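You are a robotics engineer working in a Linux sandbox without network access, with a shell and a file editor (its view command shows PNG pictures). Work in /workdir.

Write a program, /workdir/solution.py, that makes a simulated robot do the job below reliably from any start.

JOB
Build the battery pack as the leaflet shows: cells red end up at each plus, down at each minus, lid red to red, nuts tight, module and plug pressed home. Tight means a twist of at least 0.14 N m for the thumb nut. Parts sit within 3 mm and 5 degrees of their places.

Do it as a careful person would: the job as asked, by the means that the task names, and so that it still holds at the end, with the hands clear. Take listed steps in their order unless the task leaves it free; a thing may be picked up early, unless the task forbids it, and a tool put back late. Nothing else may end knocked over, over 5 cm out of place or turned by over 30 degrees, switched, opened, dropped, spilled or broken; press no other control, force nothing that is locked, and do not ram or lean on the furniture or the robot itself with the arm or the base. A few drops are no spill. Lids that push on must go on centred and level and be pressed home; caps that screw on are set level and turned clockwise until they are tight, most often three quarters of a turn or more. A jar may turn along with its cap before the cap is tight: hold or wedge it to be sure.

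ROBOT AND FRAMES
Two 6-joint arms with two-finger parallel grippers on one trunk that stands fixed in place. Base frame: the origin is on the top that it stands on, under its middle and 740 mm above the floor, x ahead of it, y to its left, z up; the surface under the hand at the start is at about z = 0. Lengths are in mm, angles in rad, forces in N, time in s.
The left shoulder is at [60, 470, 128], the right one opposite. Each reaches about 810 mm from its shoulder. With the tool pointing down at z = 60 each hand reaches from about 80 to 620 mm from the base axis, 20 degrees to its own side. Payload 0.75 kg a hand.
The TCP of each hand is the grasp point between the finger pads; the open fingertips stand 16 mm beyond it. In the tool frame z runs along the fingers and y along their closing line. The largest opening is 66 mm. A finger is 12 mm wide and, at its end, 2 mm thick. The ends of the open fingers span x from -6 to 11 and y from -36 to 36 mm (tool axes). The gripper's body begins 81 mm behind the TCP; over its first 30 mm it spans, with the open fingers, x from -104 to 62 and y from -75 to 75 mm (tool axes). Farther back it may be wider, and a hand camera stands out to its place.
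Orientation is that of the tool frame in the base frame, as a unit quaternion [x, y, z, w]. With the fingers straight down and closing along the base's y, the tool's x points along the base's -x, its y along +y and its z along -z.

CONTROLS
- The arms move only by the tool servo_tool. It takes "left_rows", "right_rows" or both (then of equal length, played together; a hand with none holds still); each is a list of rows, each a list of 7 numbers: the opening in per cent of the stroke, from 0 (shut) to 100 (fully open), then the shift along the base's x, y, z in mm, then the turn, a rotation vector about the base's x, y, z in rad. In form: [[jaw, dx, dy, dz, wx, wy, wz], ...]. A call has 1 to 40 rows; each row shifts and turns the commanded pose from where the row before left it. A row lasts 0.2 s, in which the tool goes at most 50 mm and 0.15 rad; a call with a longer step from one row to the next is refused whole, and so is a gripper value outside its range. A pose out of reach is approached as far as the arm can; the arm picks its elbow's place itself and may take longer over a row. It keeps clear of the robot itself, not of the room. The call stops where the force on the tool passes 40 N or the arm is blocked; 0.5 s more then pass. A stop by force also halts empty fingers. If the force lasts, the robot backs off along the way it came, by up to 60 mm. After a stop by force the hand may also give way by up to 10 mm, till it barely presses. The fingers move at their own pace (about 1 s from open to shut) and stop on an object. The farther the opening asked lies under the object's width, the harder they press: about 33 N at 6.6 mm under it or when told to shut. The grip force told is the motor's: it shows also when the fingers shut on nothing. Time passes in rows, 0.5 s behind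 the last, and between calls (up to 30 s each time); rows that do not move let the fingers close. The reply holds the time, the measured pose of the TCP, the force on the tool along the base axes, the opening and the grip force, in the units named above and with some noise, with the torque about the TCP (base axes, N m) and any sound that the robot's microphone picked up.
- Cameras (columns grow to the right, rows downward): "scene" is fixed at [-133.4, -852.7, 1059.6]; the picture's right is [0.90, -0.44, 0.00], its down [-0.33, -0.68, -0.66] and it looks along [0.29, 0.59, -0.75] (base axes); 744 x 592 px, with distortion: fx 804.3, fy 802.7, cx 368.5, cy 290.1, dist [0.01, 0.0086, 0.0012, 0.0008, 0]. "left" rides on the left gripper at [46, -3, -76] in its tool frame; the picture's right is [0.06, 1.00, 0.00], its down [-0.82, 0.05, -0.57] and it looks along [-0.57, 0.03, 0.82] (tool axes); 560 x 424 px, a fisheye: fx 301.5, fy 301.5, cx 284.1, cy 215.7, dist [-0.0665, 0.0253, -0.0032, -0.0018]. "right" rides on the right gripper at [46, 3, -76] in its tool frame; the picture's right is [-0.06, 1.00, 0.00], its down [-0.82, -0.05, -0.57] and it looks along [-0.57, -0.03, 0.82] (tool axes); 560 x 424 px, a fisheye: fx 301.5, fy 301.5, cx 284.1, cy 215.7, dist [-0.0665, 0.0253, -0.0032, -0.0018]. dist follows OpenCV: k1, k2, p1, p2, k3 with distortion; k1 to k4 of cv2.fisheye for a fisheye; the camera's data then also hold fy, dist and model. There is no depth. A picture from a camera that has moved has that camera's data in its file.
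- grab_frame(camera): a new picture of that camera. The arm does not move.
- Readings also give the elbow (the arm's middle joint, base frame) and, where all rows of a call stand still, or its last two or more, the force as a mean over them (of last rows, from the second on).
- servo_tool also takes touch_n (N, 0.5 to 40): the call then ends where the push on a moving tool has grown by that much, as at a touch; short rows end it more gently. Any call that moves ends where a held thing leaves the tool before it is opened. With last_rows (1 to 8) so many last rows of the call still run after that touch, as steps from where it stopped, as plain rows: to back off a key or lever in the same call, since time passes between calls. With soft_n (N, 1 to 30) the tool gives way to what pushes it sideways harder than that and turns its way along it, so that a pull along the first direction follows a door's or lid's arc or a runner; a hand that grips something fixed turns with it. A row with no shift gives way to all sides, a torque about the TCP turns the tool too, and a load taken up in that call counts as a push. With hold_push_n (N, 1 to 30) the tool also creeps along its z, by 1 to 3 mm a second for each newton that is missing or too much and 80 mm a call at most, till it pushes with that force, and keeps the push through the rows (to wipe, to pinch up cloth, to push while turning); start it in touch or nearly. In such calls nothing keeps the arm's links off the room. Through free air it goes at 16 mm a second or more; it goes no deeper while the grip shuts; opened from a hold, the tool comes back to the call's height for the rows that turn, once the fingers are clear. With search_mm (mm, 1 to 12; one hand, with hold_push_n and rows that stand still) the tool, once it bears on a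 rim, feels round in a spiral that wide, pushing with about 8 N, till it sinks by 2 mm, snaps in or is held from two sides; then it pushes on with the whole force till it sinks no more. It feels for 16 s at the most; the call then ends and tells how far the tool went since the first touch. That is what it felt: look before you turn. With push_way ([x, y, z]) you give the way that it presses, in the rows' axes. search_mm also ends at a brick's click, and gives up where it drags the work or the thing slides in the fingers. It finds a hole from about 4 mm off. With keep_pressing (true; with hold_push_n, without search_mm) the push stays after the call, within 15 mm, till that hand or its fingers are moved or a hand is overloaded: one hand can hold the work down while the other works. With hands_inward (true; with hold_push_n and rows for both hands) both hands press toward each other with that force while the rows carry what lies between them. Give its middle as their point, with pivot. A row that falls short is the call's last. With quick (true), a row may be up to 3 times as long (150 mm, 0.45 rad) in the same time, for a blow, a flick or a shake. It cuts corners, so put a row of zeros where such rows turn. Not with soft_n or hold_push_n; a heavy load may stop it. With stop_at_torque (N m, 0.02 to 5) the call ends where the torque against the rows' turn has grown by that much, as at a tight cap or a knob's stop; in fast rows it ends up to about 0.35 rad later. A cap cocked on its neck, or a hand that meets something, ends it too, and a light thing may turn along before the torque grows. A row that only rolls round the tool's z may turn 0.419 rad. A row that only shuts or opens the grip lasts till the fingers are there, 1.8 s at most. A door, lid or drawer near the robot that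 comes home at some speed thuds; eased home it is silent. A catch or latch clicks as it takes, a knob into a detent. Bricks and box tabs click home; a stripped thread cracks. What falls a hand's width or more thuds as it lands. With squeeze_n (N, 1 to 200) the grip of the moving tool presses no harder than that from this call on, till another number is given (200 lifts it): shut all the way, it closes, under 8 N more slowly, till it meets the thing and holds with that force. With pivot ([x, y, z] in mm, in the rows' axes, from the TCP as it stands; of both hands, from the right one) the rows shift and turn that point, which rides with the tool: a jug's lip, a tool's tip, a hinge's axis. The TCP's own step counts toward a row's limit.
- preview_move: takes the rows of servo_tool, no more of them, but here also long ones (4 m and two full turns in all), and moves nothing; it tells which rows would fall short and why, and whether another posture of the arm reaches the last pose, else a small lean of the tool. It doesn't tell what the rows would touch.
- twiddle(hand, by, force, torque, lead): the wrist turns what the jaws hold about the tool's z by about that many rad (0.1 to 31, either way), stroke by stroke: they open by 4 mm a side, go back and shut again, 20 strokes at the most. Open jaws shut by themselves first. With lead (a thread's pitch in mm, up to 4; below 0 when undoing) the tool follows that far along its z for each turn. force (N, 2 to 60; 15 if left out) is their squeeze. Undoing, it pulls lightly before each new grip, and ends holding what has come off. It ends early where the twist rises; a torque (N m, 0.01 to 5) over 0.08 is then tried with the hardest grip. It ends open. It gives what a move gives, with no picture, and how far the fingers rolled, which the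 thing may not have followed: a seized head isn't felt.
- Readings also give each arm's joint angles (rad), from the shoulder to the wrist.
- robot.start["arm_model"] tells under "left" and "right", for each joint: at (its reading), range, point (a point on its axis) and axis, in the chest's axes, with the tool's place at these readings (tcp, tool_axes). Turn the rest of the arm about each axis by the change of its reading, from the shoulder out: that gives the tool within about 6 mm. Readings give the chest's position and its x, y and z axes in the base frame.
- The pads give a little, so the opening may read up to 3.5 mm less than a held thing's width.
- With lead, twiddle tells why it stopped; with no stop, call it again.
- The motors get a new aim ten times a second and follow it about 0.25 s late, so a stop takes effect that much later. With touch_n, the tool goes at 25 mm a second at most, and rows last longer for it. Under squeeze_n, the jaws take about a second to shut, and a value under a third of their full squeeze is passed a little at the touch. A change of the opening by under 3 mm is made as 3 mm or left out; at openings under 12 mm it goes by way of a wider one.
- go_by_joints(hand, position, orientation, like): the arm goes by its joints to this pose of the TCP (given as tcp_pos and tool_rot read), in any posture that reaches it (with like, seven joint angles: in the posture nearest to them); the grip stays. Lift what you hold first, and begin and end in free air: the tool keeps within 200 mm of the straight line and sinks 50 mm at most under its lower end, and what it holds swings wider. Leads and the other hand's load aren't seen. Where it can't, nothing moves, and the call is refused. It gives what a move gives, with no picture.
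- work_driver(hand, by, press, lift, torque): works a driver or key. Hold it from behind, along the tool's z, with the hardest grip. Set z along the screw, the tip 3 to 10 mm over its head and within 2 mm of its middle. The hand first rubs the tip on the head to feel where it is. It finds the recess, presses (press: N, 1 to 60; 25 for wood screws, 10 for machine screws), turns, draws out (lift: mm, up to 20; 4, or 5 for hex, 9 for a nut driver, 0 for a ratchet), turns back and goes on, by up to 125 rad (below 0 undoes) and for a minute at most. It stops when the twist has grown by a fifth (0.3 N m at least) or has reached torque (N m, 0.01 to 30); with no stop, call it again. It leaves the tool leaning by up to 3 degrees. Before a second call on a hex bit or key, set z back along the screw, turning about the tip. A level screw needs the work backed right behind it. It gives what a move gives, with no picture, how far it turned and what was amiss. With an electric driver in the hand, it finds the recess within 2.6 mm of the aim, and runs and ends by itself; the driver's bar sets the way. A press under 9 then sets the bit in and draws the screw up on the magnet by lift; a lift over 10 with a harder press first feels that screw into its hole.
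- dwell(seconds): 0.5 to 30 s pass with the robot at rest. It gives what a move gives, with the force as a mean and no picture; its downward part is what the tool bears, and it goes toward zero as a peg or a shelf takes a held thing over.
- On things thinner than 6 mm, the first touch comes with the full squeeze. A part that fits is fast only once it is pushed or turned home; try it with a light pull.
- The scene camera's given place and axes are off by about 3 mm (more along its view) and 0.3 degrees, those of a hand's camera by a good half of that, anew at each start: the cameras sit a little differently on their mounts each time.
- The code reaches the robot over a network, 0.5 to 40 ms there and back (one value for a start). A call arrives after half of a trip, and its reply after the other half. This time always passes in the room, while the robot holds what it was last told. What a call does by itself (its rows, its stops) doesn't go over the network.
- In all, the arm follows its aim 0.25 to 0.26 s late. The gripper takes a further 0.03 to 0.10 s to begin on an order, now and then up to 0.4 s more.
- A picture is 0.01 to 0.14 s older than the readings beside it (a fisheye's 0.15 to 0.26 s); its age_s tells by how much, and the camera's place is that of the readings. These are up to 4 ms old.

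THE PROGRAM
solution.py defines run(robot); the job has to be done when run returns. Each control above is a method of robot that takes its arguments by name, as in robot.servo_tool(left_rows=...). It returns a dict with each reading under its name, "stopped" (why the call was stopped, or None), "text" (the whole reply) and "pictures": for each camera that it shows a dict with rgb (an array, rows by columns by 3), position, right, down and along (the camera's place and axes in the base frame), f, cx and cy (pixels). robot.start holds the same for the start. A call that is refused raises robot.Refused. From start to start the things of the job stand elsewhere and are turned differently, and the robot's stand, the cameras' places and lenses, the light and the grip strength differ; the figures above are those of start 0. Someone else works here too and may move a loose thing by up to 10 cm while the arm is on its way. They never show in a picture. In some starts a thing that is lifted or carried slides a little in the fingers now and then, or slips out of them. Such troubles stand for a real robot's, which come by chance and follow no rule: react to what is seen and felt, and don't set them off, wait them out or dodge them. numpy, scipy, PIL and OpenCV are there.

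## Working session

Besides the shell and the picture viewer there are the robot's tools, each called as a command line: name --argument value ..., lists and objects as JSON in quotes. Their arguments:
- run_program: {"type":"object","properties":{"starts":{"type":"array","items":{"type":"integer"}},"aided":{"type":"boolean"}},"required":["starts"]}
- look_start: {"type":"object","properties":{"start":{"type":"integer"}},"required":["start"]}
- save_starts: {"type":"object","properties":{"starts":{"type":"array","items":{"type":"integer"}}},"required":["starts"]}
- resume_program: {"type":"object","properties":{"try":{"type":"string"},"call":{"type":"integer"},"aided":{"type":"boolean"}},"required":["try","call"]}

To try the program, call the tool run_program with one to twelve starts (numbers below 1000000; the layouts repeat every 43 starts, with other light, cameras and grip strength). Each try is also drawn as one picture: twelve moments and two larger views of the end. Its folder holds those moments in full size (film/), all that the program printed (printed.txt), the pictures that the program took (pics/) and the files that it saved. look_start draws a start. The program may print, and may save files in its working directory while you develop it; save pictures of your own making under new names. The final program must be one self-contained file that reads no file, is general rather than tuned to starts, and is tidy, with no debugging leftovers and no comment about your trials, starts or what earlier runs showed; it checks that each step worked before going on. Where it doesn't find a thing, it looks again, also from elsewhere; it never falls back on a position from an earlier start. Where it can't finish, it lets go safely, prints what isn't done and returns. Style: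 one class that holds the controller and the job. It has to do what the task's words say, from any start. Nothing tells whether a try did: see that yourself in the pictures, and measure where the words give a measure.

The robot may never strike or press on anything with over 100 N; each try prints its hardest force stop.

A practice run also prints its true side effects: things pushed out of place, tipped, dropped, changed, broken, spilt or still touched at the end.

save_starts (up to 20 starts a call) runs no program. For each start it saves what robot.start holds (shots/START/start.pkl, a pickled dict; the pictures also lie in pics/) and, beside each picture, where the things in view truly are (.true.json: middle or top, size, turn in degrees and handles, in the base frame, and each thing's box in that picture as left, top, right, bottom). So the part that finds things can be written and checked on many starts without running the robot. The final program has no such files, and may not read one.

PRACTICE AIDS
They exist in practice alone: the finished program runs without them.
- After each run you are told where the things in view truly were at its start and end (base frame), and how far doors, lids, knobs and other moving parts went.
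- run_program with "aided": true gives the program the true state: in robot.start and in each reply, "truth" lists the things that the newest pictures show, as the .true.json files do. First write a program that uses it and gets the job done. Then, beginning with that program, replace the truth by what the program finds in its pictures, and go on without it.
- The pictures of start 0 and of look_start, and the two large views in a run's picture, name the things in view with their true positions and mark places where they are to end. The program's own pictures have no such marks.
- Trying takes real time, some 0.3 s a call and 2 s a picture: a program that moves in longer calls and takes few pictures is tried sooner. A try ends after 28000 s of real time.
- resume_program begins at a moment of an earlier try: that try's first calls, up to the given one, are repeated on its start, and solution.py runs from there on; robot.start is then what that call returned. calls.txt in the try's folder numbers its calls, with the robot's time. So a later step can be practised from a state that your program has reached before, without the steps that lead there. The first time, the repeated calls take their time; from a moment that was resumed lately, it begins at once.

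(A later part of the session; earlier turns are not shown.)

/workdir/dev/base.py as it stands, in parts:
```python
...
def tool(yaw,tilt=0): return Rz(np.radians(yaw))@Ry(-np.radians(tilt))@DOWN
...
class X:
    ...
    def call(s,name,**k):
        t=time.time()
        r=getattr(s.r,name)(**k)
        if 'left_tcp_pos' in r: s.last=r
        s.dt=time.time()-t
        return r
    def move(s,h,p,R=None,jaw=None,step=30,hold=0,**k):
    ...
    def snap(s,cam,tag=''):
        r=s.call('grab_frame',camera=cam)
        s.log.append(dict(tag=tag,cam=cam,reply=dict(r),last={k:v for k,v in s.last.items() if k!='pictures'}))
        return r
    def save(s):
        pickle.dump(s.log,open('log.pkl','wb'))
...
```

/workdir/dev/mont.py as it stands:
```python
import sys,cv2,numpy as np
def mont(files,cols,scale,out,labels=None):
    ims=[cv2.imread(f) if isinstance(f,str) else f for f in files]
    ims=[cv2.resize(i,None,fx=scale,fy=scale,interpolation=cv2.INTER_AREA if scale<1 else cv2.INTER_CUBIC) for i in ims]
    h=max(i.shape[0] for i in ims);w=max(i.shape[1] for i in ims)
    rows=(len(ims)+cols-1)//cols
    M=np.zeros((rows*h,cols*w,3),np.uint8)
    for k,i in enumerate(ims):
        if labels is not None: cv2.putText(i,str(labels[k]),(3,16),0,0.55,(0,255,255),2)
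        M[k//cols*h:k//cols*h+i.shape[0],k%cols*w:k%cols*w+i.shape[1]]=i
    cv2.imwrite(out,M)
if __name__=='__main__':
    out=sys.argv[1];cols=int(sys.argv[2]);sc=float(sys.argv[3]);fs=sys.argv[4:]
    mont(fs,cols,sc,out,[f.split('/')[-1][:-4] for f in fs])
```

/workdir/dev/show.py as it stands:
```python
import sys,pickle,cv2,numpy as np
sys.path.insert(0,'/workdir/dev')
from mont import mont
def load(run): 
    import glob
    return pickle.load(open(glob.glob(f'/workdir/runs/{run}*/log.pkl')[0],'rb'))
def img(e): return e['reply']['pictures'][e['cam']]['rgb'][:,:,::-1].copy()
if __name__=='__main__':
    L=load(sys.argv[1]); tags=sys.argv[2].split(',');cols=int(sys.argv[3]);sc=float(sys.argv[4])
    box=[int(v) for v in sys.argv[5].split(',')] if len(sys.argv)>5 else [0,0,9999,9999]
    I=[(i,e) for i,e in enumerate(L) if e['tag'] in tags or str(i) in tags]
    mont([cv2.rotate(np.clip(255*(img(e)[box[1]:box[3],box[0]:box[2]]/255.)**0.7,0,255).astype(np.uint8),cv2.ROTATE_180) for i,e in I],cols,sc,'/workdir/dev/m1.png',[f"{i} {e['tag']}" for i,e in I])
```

View /workdir/dev/m2.png

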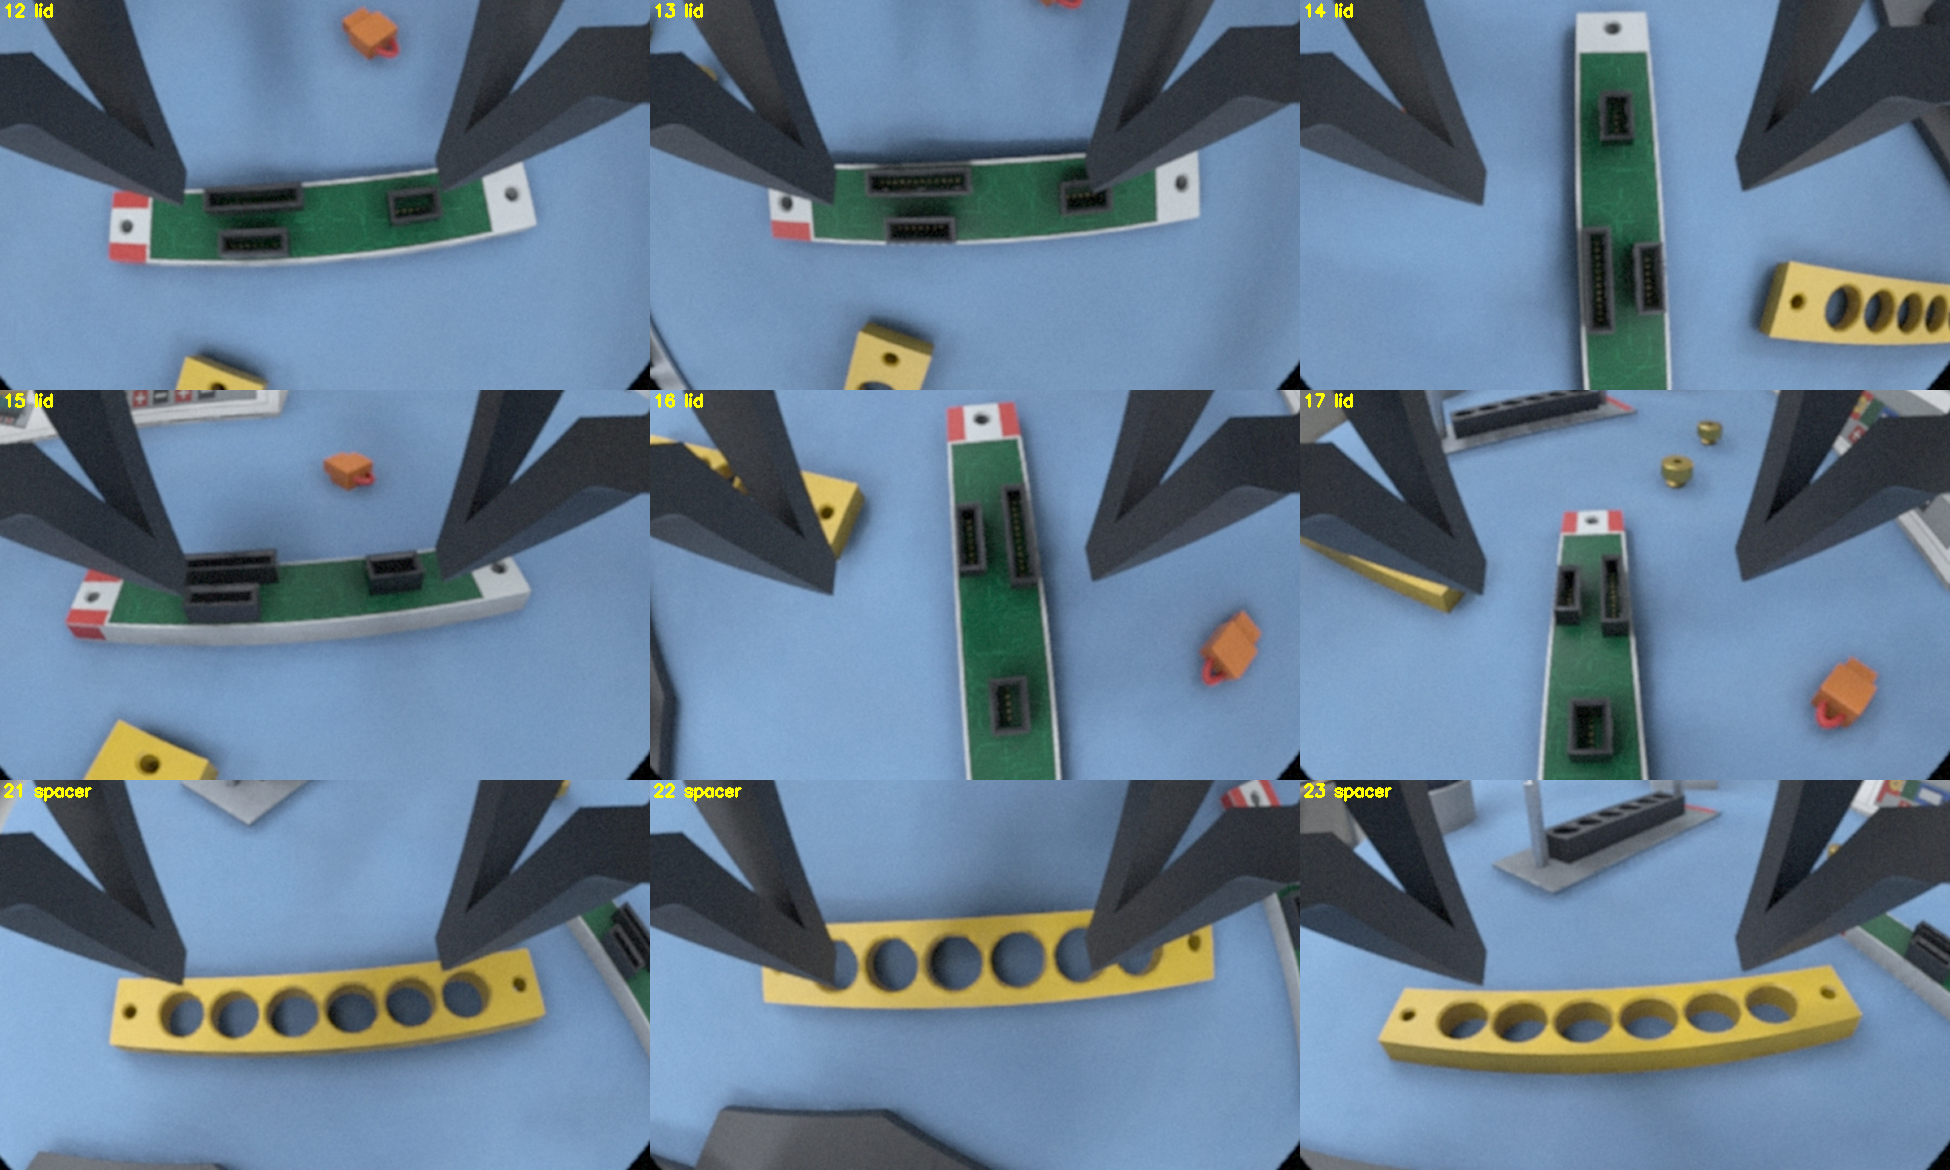

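View /workdir/dev/m3.png

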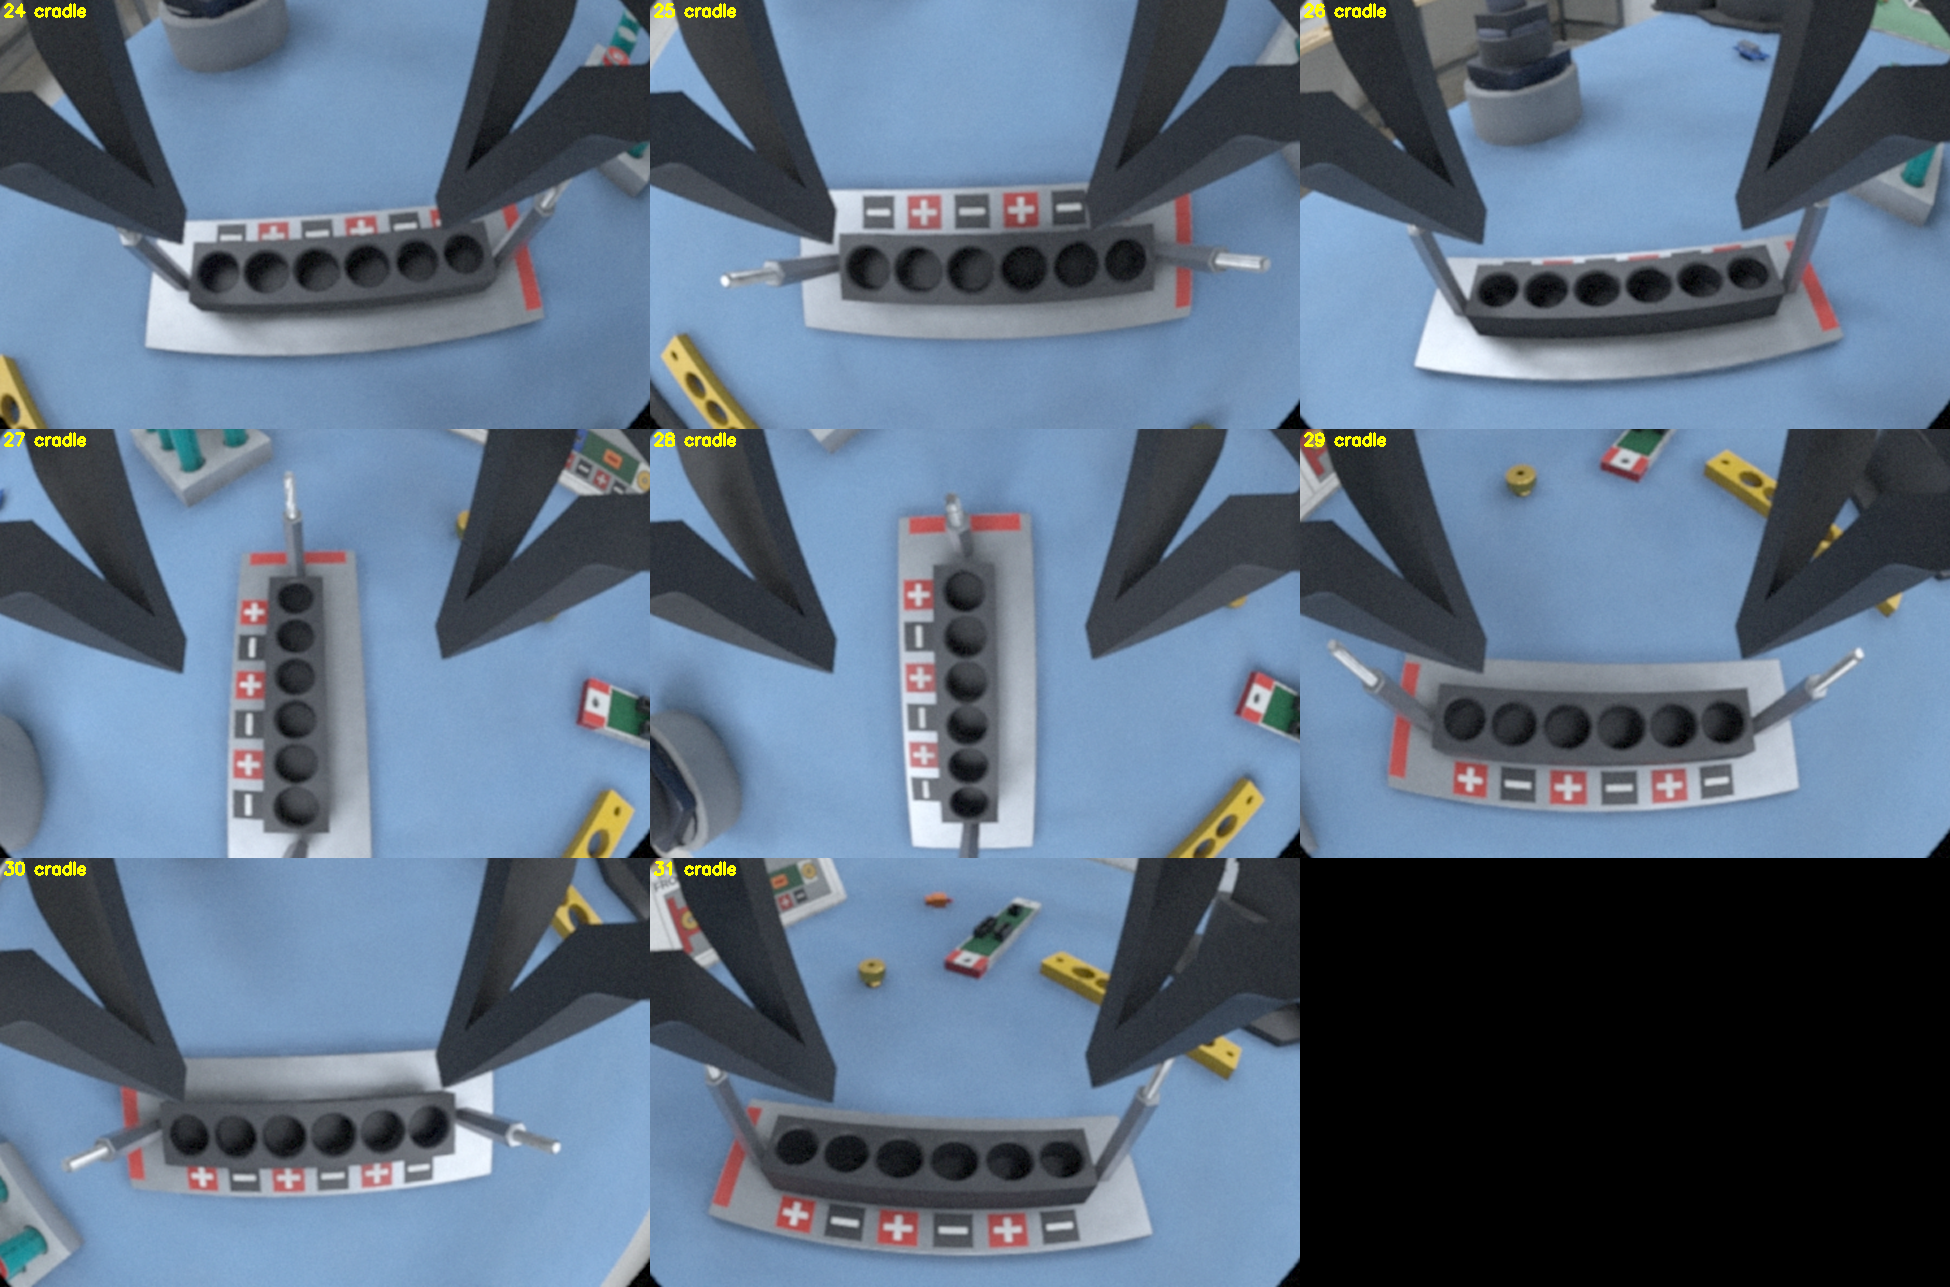

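View /workdir/dev/m1.png

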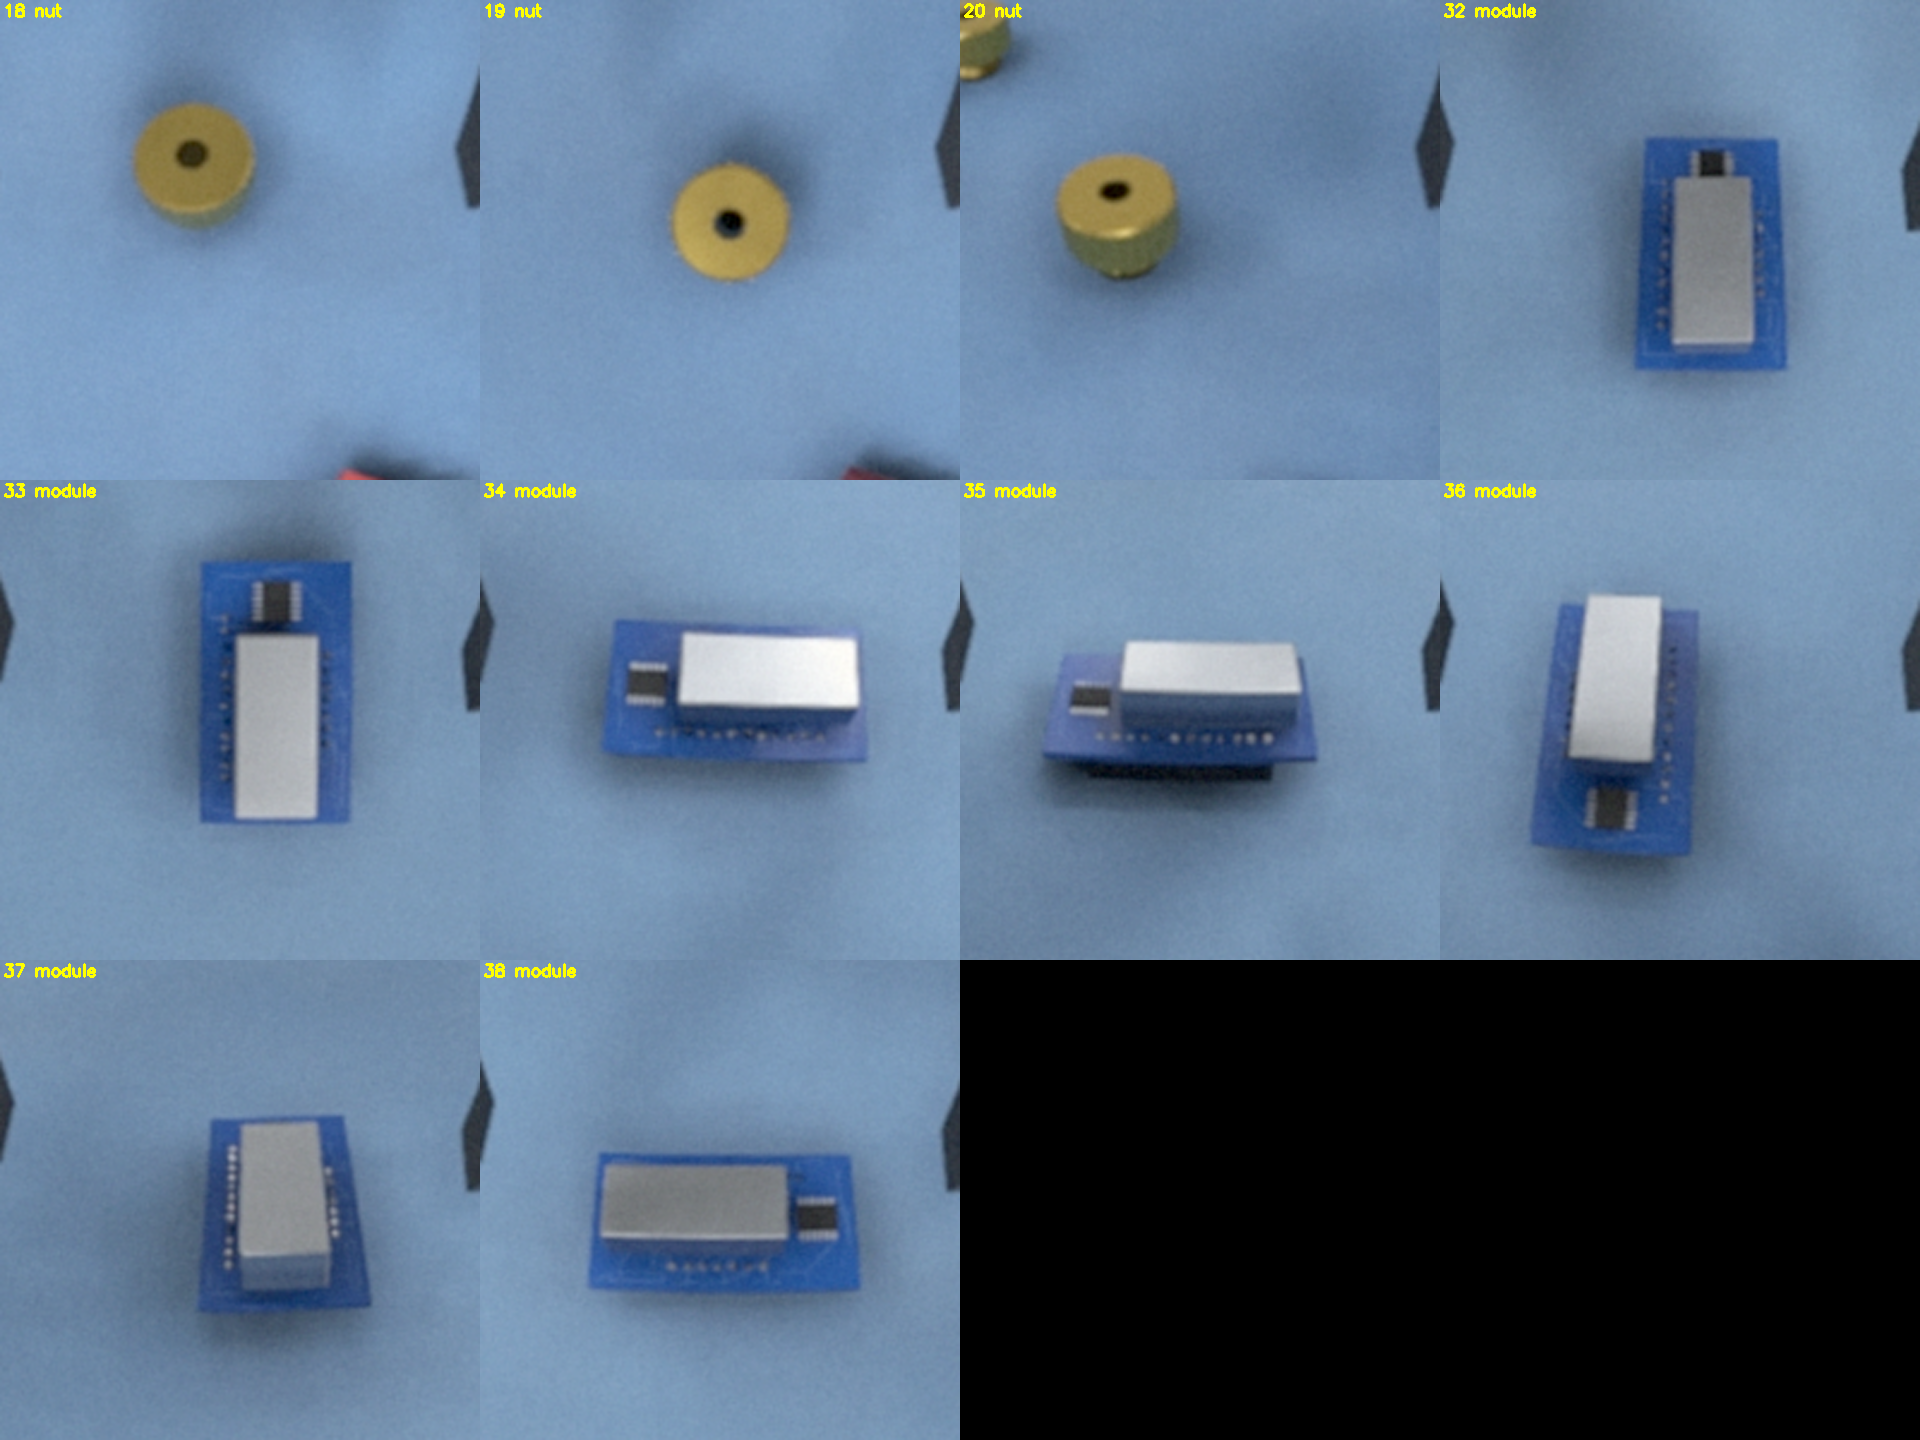

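```bash
cd /workdir; python3 dev/show.py 006 stand,cell 3 2 130,0,440,300; cat runs/006_start0/printed.txt | cut -c1-110 | head -40; python3 - <<'E'
import sys;sys.path.insert(0,'dev')
from show import *
L=load('006')
print(L[5]['reply']['truth'])
print({k:v for k,v in L[5]['reply']['pictures']['right'].items() if k!='rgb'})
print(L[5]['reply']['text'])
E
```

```text
left move [250 300 260] err [ 2.1 -2.6  7.4] [-0.81  0.78  0.23] None F [1.3, -2.0, 0.3] dt 0.7 []
right move [ 380 -130  230] err [-1.  -2.7 -3.6] [-0.95  0.55  0.26] None F [-2.6, -3.7, -1.9] dt 0.5 []
right move [ 440 -195  130] err [-1.3  2.9  4.6] [ 0.97 -0.39  0.19] None F [-0.2, 0.7, 1.4] dt 0.5 []
right move [ 470 -195  150] err [-2.9 -2.1 -5.9] [-0.1   0.53  0.03] None F [-3.5, -2.9, -0.6] dt 0.3 []
right move [ 460 -150  140] err [ 2.  -2.5  0.3] [-0.09 -0.19  0.14] None F [-3.1, -2.7, -1.6] dt 0.3 []
right move [ 430 -170   90] err [ 2.5  0.2 -4.4] [-0.57  0.03 -0.34] None F [2.0, 2.4, -1.0] dt 0.4 []
right move [ 380 -300  150] err [-2.5  3.   0.8] [ 0.09  0.46 -0.73] None F [0.1, 0.1, -1.8] dt 0.4 []
right move [ 393. -369.   51.] err [ 1.   2.3 11.6] [-0.64 -1.59  0.57] None F [0.1, 1.7, 1.7] dt 0.7 []
right move [ 406.7 -382.2   46.8] err [-3.5 -1.  -4.1] [-0.33  0.56 -0.16] None F [-3.1, -0.3, 0.4] dt 0.4 []
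right move [ 393. -369.   51.] err [ 3.8 -2.6 -3.5] [ 0.35  1.52 -0.31] None F [3.0, 0.8, -0.4] dt 0.9 []
right move [ 393. -369.   51.] err [-0.7 -0.3 -0.5] [1.13 1.89 0.06] None F [4.6, 0.3, -1.4] dt 0.9 []
right move [ 379.3 -355.8   46.8] err [0.7 0.7 2.2] [-0.43  0.18  0.61] None F [3.5, 0.8, -0.8] dt 0.4 []
right move [ 382.3 -380.1   48.3] err [-0.5  2.3  0.5] [-1.63  0.94 -0.06] None F [3.5, 0.5, -0.7] dt 0.8 []
right move [ 379.3 -355.8   46.8] err [-2.5 -4.9  2.5] [-1.74  0.6  -0.71] None F [-2.8, -2.1, 0.4] dt 0.8 []
right move [ 393. -369.   51.] err [-0.3  4.6 -2. ] [-1.65  0.67  0.16] None F [-2.5, -0.6, -0.4] dt 0.9 []
right move [ 392.7 -364.4  100. ] err [ 0.4 -0.6 -6.5] [-0.21  0.78 -0.48] None F [-0.3, 0.5, -2.6] dt 0.2 []
right move [ 302. -353.   65.] err [ 5.3 -2.7  7.8] [ 0.15  3.24 -0.9 ] None F [2.9, 1.5, 0.0] dt 1.1 []
right move [ 324.8 -348.6   59.8] err [-3.9  1.1  0.9] [-0.05 -0.28  0.3 ] None F [-2.3, -0.8, -0.8] dt 0.4 []
right move [ 303.8 -362.4   64.2] err [ 4.1 -1.3 -0.2] [-0.89  0.23  0.28] None F [3.0, -0.4, -0.3] dt 0.8 []
right move [ 279.2 -357.4   59.8] err [-0.6 -0.6  0.5] [ 0.69  1.07 -0.25] None F [2.3, 0.1, -0.7] dt 0.8 []
right move [ 300.2 -343.6   64.2] err [-3.3 -2.4 -1. ] [0.32 1.43 0.29] None F [-3.2, -1.6, -0.8] dt 0.9 []
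right move [ 305.6 -371.5   61.7] err [2.8 4.5 3.5] [ 0.28 -0.69  0.08] None F [0.3, 0.5, 1.4] dt 0.4 []
right move [ 327. -214.   53.] err [-2.2 -6.2 -4.5] [-0.91  0.16 -0.01] None F [-2.7, -3.0, 0.3] dt 0.7 []
right move [ 341.6 -201.8   48.8] err [-1.8  2.7 -0.6] [-0.13  0.04  0.04] None F [-3.2, -2.7, 0.3] dt 0.4 []
right move [ 312.4 -226.2   48.8] err [ 4.3 -0.2  0.2] [-0.2   0.61 -0.11] None F [2.5, 2.3, -1.5] dt 0.5 []
right move [ 316.7 -226.4  100. ] err [-2.  -2.2 -6.2] [-0.33  0.26 -0.06] None F [0.3, -0.5, -2.5] dt 0.3 []
right move [ 152. -316.   63.] err [ 4.   4.2 11.7] [ 1.32  0.23 -0.28] None F [1.3, 1.6, -0.5] dt 0.6 []
right move [ 155.2 -293.    57.8] err [-1.3 -3.7 -1.1] [-0.11  0.39  0.36] None F [-0.1, -2.9, -0.5] dt 0.3 []
right move [ 148.8 -339.    57.8] err [0.8 4.  1.6] [ 0.45 -0.33 -0.04] None F [1.5, 2.0, 1.4] dt 0.6 []
right move [ 149.6 -335.   160. ] err [-1.8 -2.  -7.1] [-0.28  0.71 -0.09] None F [1.1, -0.8, -1.8] dt 0.3 []
right move [ 189. -118.  110.] err [ 2.4 -2.7  1.4] [-0.21  0.36 -0.46] None F [-1.4, -4.1, -1.0] dt 0.7 []
right move [165.6 -88.  101.6] err [-1.2  1.  -0.5] [-0.19  0.16  1.13] None F [-0.3, -3.7, -0.1] dt 0.4 []
right move [ 208.  -142.3  104.6] err [-1.1  3.1 -2.6] [-0.58  0.47 -0.79] None F [2.1, 3.1, 0.2] dt 0.5 []
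right move [ 189. -118.  130.] err [ 0.8 -3.   2.1] [-1.44 -1.1   0.54] None F [-0.5, -3.3, -0.7] dt 0.8 []
right move [225.6 -89.4 119.7] err [-1.4  1.2  0.3] [-0.26  0.07 -0.17] None F [-2.4, -4.2, -0.7] dt 0.4 []
right move [ 189. -118.  110.] err [ 2.7  2.1 -3. ] [-1.84 -0.38  0.15] None F [2.1, 3.1, -0.3] dt 0.8 []
right move [ 212.4 -148.   101.6] err [-2.1  1.1  2. ] [ 0.06 -0.18 -0.54] None F [1.0, 1.8, -0.8] dt 0.4 []
right move [170.  -93.7 104.6] err [ 1.2 -4.3  0. ] [-0.14  0.04  0.98] None F [0.1, -4.3, -0.1] dt 0.4 []
right move [171.2 -98.  200. ] err [ 1.1  2.9 -9.2] [-1.05  0.06 -0.49] None F [0.3, 1.1, -2.0] dt 0.3 []
right move [ 300 -300  250] err [-4.1  0.6 10.7] [-0.19  2.92 -0.68] None F [-2.2, -2.5, -1.5] dt 0.8 []
[{'name': 'cell cradle', 'centre': [189.0, -118.0, 45.0], 'size': [196.0, 72.0, 91.0], 'yaw': -142.0, 'tilt': 0, 'foot_top_z': [0.0, 91.0]}, {'name': 'teal cell', 'centre': [322.0, 80.0, 38.0], 'size': [18.0, 18.0, 65.0], 'yaw': -102.0, 'tilt': 0, 'foot_top_z': [5.0, 70.0]}, {'name': 'teal cell', 'centre': [291.0, 126.0, 38.0], 'size': [18.0, 18.0, 65.0], 'yaw': -52.0, 'tilt': 180, 'foot_top_z': [5.0, 70.0]}, {'name': 'teal cell', 'centre': [275.0, 51.0, 38.0], 'size': [18.0, 18.0, 65.0], 'yaw': -2.0, 'tilt': 0, 'foot_top_z': [5.0, 70.0]}, {'name': 'teal cell', 'centre': [283.0, 88.0, 38.0], 'size': [18.0, 18.0, 65.0], 'yaw': 48.0, 'tilt': 180, 'foot_top_z': [5.0, 70.0]}, {'name': 'teal cell', 'centre': [416.0, 187.0, 9.0], 'size': [18.0, 18.0, 65.0], 'yaw': 7.0, 'tilt': 90, 'foot_top_z': [0.0, 18.0]}, {'name': 'teal cell', 'centre': [314.0, 43.0, 38.0], 'size': [18.0, 18.0, 65.0], 'yaw': 148.0, 'tilt': 180, 'foot_top_z': [5.0, 70.0]}, {'name': 'yellow cell spacer', 'centre': [152.0, -316.0, 6.0], 'size': [174.0, 30.0, 12.0], 'yaw': 172.0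, 'tilt': 0, 'foot_top_z': [0.0, 12.0]}, {'name': 'contact lid', 'centre': [302.0, -353.0, 10.0], 'size': [174.0, 30.0, 19.0], 'yaw': -79.0, 'tilt': 0, 'foot_top_z': [0.0, 19.0]}, {'name': 'thumb nut', 'centre': [352.0, -140.0, 8.0], 'size': [21.0, 21.0, 16.0], 'yaw': -102.0, 'tilt': 0, 'foot_top_z': [0.0, 16.0]}, {'name': 'thumb nut', 'centre': [327.0, -214.0, 8.0], 'size': [21.0, 21.0, 16.0], 'yaw': 97.0, 'tilt': 0, 'foot_top_z': [0.0, 16.0]}, {'name': 'blue protection module', 'centre': [121.0, 251.0, 9.0], 'size': [46.0, 26.0, 19.0], 'yaw': -33.0, 'tilt': 0, 'foot_top_z': [0.0, 19.0]}, {'name': 'orange link plug', 'centre': [393.0, -369.0, 6.0], 'size': [19.0, 12.0, 32.0], 'yaw': -44.0, 'tilt': 90, 'foot_top_z': [0.0, 12.0]}, {'name': 'battery pack leaflet', 'centre': [558.0, -91.0, 133.0], 'size': [420.0, 193.0, 265.0], 'yaw': -84.0, 'tilt': 0, 'foot_top_z': [0.0, 265.0]}, {'name': 'cell stand', 'centre': [303.0, 84.0, 10.0], 'size': [116.0, 80.0, 20.0], 'yaw': -102.0, 'tilt': 0, 'foot_top_z': [0.0, 20.0]}]
{'position': array([ 398.8, -373.1,  131.7]), 'right': array([ 0.7344,  0.6777, -0.0374]), 'down': array([ 0.6729, -0.7196,  0.1712]), 'along': array([ 0.0892, -0.1509, -0.9845]), 'f': 301.5, 'cx': 284.1, 'cy': 215.7, 'fy': 301.5, 'dist': array([-0.0665,  0.0253, -0.0032, -0.0018]), 'model': 'fisheye', 'age_s': 0.211}
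taken
```

View /workdir/dev/m1.png

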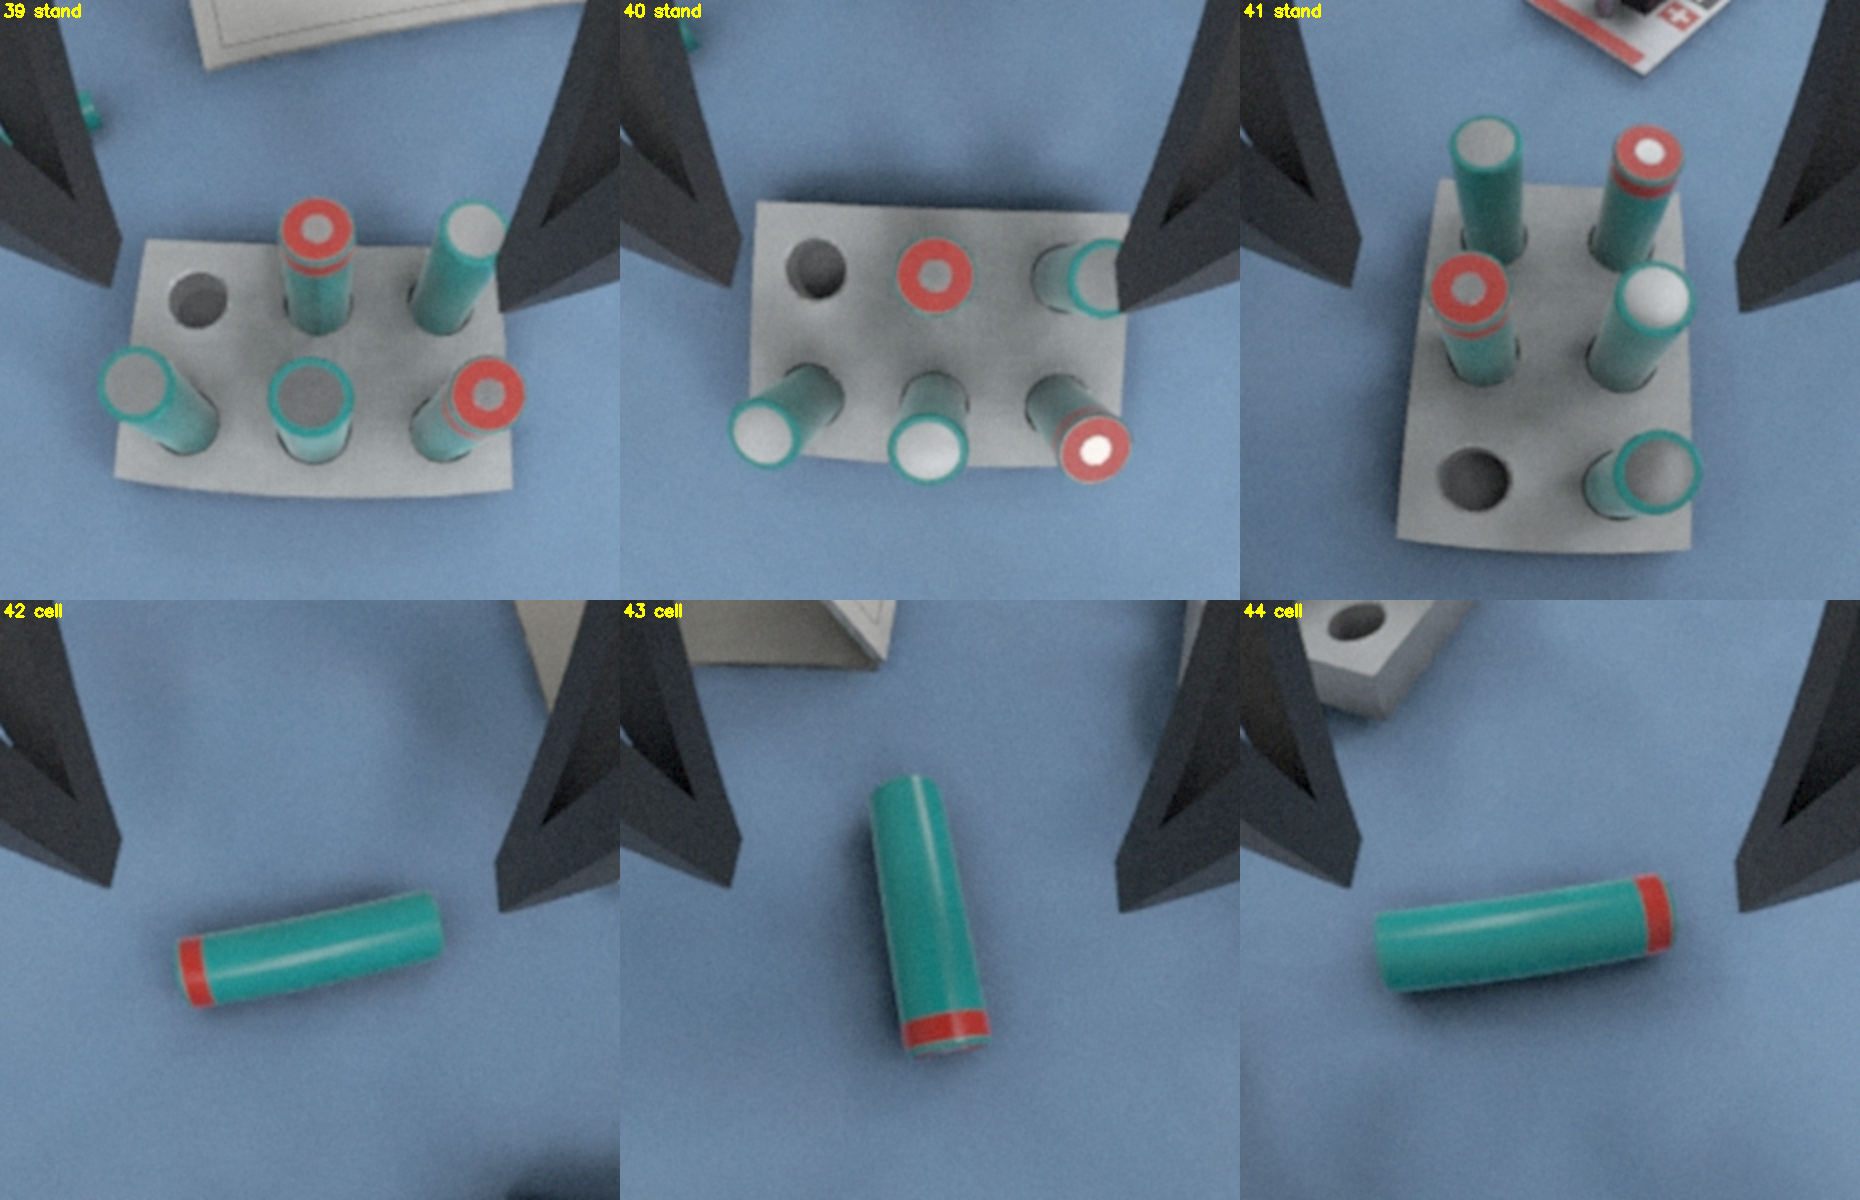

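```bash
cd /workdir; python3 - <<'E'
import json,glob,collections
S=collections.defaultdict(set)
for f in glob.glob('shots/*/pics/*.true.json'):
    for t in json.load(open(f))['things']: S[t['name']].add((tuple(t['size']),tuple(t['foot_top_z'])))
for k,v in S.items(): print(k,v)
import pickle
print({(d['pictures'][c]['f'],d['pictures'][c]['cx'],d['pictures'][c]['cy'],tuple(d['pictures'][c]['dist'].tolist()),d['pictures'][c]['rgb'].shape) for s in range(47) for d in [pickle.load(open(f'shots/{s}/start.pkl','rb'))] for c in ('left','right')})
print({(d['pictures'][c].get('model'),d['pictures'][c]['rgb'].shape) for s in range(47) for d in [pickle.load(open(f'shots/{s}/start.pkl','rb'))] for c in ('scene',)})
E
python3 -c "
import sys;sys.path.insert(0,'dev')
from mont import mont
mont([f'shots/{i}/pics/000_left.png' for i in range(1,25)],6,0.56,'dev/m1.png',list(range(1,25)))
"
```

```text
cell cradle {((196.0, 72.0, 91.0), (0.0, 91.0))}
teal cell {((18.0, 18.0, 65.0), (0.0, 18.0)), ((18.0, 18.0, 65.0), (5.0, 70.0))}
yellow cell spacer {((174.0, 30.0, 12.0), (0.0, 12.0))}
contact lid {((174.0, 30.0, 19.0), (0.0, 19.0))}
thumb nut {((21.0, 21.0, 16.0), (0.0, 16.0))}
blue protection module {((46.0, 26.0, 19.0), (0.0, 19.0))}
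orange link plug {((19.0, 12.0, 32.0), (0.0, 12.0))}
battery pack leaflet {((420.0, 193.0, 265.0), (0.0, 265.0))}
cell stand {((116.0, 80.0, 20.0), (0.0, 20.0))}
{(301.5, 284.1, 215.7, (-0.0665, 0.0253, -0.0032, -0.0018), (424, 560, 3))}
{('radial', (592, 744, 3))}
```

View /workdir/dev/m1.png

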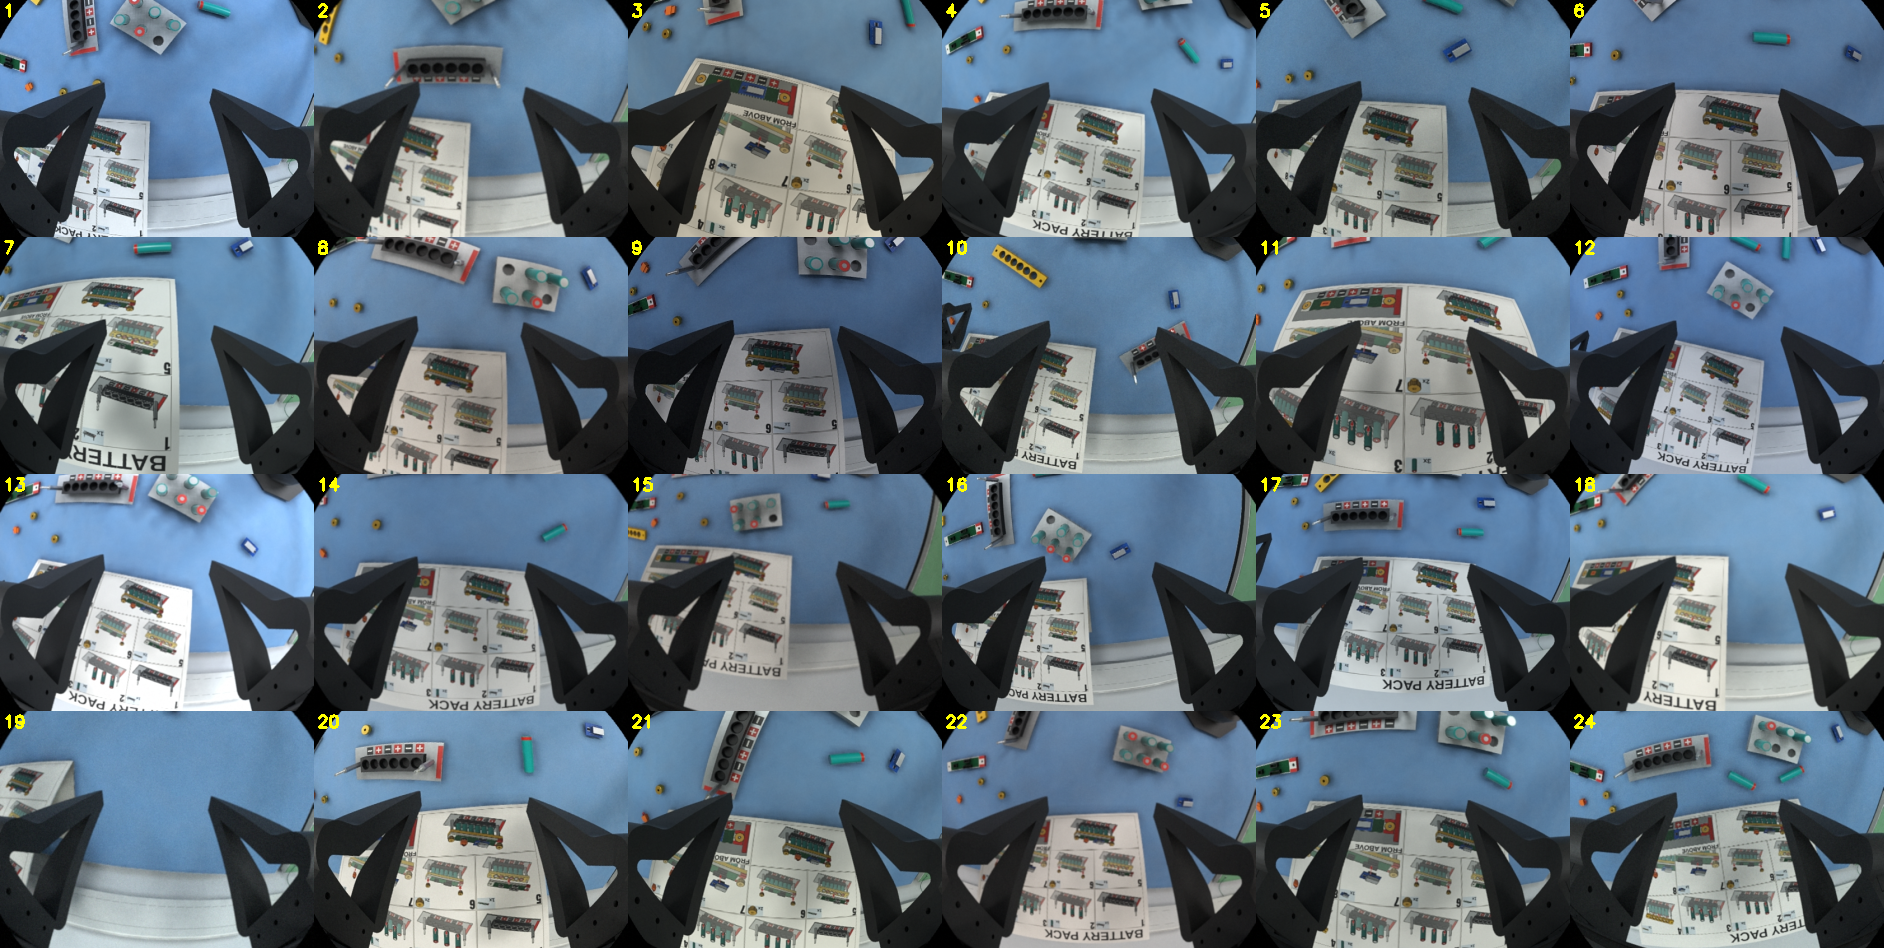

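```bash
cd /workdir; cat > dev/e3.py <<'E'
def run(robot):
    x=X(robot)
    x.move('left',[250,300,260],tool(-40,0))
    T=[]
    cmd=np.zeros(6)
    def step(d,n=1):
        r=x.call('servo_tool',right_rows=[[100,*d]]*n)
        T.append((np.array(d)*n,r['right_tcp_pos'],r['right_tool_rot'],r['right_joint angles'],r['right_force'],r['right_torque'],r['clock']))
    x.move('right',[250,-200,200],tool(55,0))
    step([0]*6)
    for i in range(3): step([0]*6,5)
    x.call('dwell',seconds=10); step([0]*6)
    for ax,sz in ((0,1),(1,1),(2,1),(3,.005),(4,.005),(5,.005)):
        for sg in (1,-1,-1,1):
            for i in range(9):
                d=[0]*6;d[ax]=sg*sz;step(d)
    pickle.dump((T,robot.start['right_tcp_pos']),open('steps.pkl','wb'))
    x.move('right',[150,-500,110],tool(55,-30))
    x.move('left',[250,450,110],tool(-40,-30))
    for j in (100,80,60,45,30,20,10,0):
        r=x.call('servo_tool',right_rows=[[j,0,0,0,0,0,0]]*3,left_rows=[[j,0,0,0,0,0,0]]*3)
        print(j,r['right_grip_width'],r['left_grip_width'],r['right_finger_force'],r['clock'])
        x.snap('right','f');x.snap('left','fl')
    x.save()
E
cat dev/base.py dev/e3.py > solution.py
```

```text
(no output)
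```

run_program --starts '[0]'

```text
start 0: the program ran to its end; ended at 200 s after 250 calls; force stops 0; side effects: none; picture: runs/007_start0/film.png
truly, at the start (base frame, mm): cell cradle middle [189.0, -118.0, 45.0], turned -142.0 degrees; teal cell middle [322.0, 80.0, 38.0], turned -102.0 degrees; teal cell middle [291.0, 126.0, 38.0], turned -52.0 degrees; teal cell middle [275.0, 51.0, 38.0], turned -2.0 degrees; teal cell middle [283.0, 88.0, 38.0], turned 48.0 degrees; teal cell middle [416.0, 187.0, 9.0], turned 7.0 degrees; teal cell middle [314.0, 43.0, 38.0], turned 148.0 degrees; yellow cell spacer middle [152.0, -316.0, 6.0], turned 172.0 degrees; contact lid middle [302.0, -353.0, 10.0], turned -79.0 degrees; thumb nut middle [352.0, -140.0, 8.0], turned -102.0 degrees; thumb nut middle [327.0, -214.0, 8.0], turned 97.0 degrees; blue protection module middle [121.0, 251.0, 9.0], turned -33.0 degrees; orange link plug middle [393.0, -369.0, 6.0], turned -44.0 degrees; cell stand middle [303.0, 84.0, 10.0], turned -102.0 degrees; battery pack leaflet middle [558.0, -91.0, 133.0], turned -84.0 degrees
truly, at the end (base frame, mm): cell cradle middle [189.0, -118.0, 45.0], turned -142.0 degrees; teal cell middle [322.0, 80.0, 38.0], turned -102.0 degrees; teal cell middle [291.0, 126.0, 38.0], turned -52.0 degrees; teal cell middle [275.0, 51.0, 38.0], turned -2.0 degrees; teal cell middle [283.0, 88.0, 38.0], turned 48.0 degrees; teal cell middle [416.0, 187.0, 9.0], turned 7.0 degrees; teal cell middle [314.0, 43.0, 38.0], turned 148.0 degrees; yellow cell spacer middle [152.0, -316.0, 6.0], turned 172.0 degrees; contact lid middle [302.0, -353.0, 10.0], turned -79.0 degrees; thumb nut middle [352.0, -140.0, 8.0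], turned -102.0 degrees; thumb nut middle [327.0, -214.0, 8.0], turned 97.0 degrees; blue protection module middle [121.0, 251.0, 9.0], turned -33.0 degrees; orange link plug middle [393.0, -369.0, 6.0], turned -44.0 degrees; cell stand middle [303.0, 84.0, 10.0], turned -102.0 degrees
left move [250 300 260] err [ 2.1 -2.6  7.4] [-0.81  0.78  0.23] None F [1.3, -2.0, 0.3] dt 0.8 []
right move [ 250 -200  200] err [ 1.1 -1.5  4.7] [ 0.25  0.26 -0.59] None F [-0.2, -0.3, 1.0] dt 0.6 []
right move [ 150 -500  110] err [ 8.4 23.6 12. ] [ 2.44 -1.19  0.07] None F [1.9, 1.3, 0.4] dt 0.6 []
left move [250 450 110] err [-0.7 -2.6  3.9] [-0.79 -0.48 -0.16] None F [-0.1, -0.2, 0.9] dt 0.5 []
100 66.1 66.1 0.1 189.4
80 53.1 53.1 0.0 190.9
60 40.0 40.0 0.1 192.3
45 29.9 29.9 0.1 193.7
30 20.0 20.0 0.1 195.2
20 13.0 13.0 0.2 196.6
10 6.1 6.1 0.0 198.1
0 0.0 0.0 25.6 199.5
```

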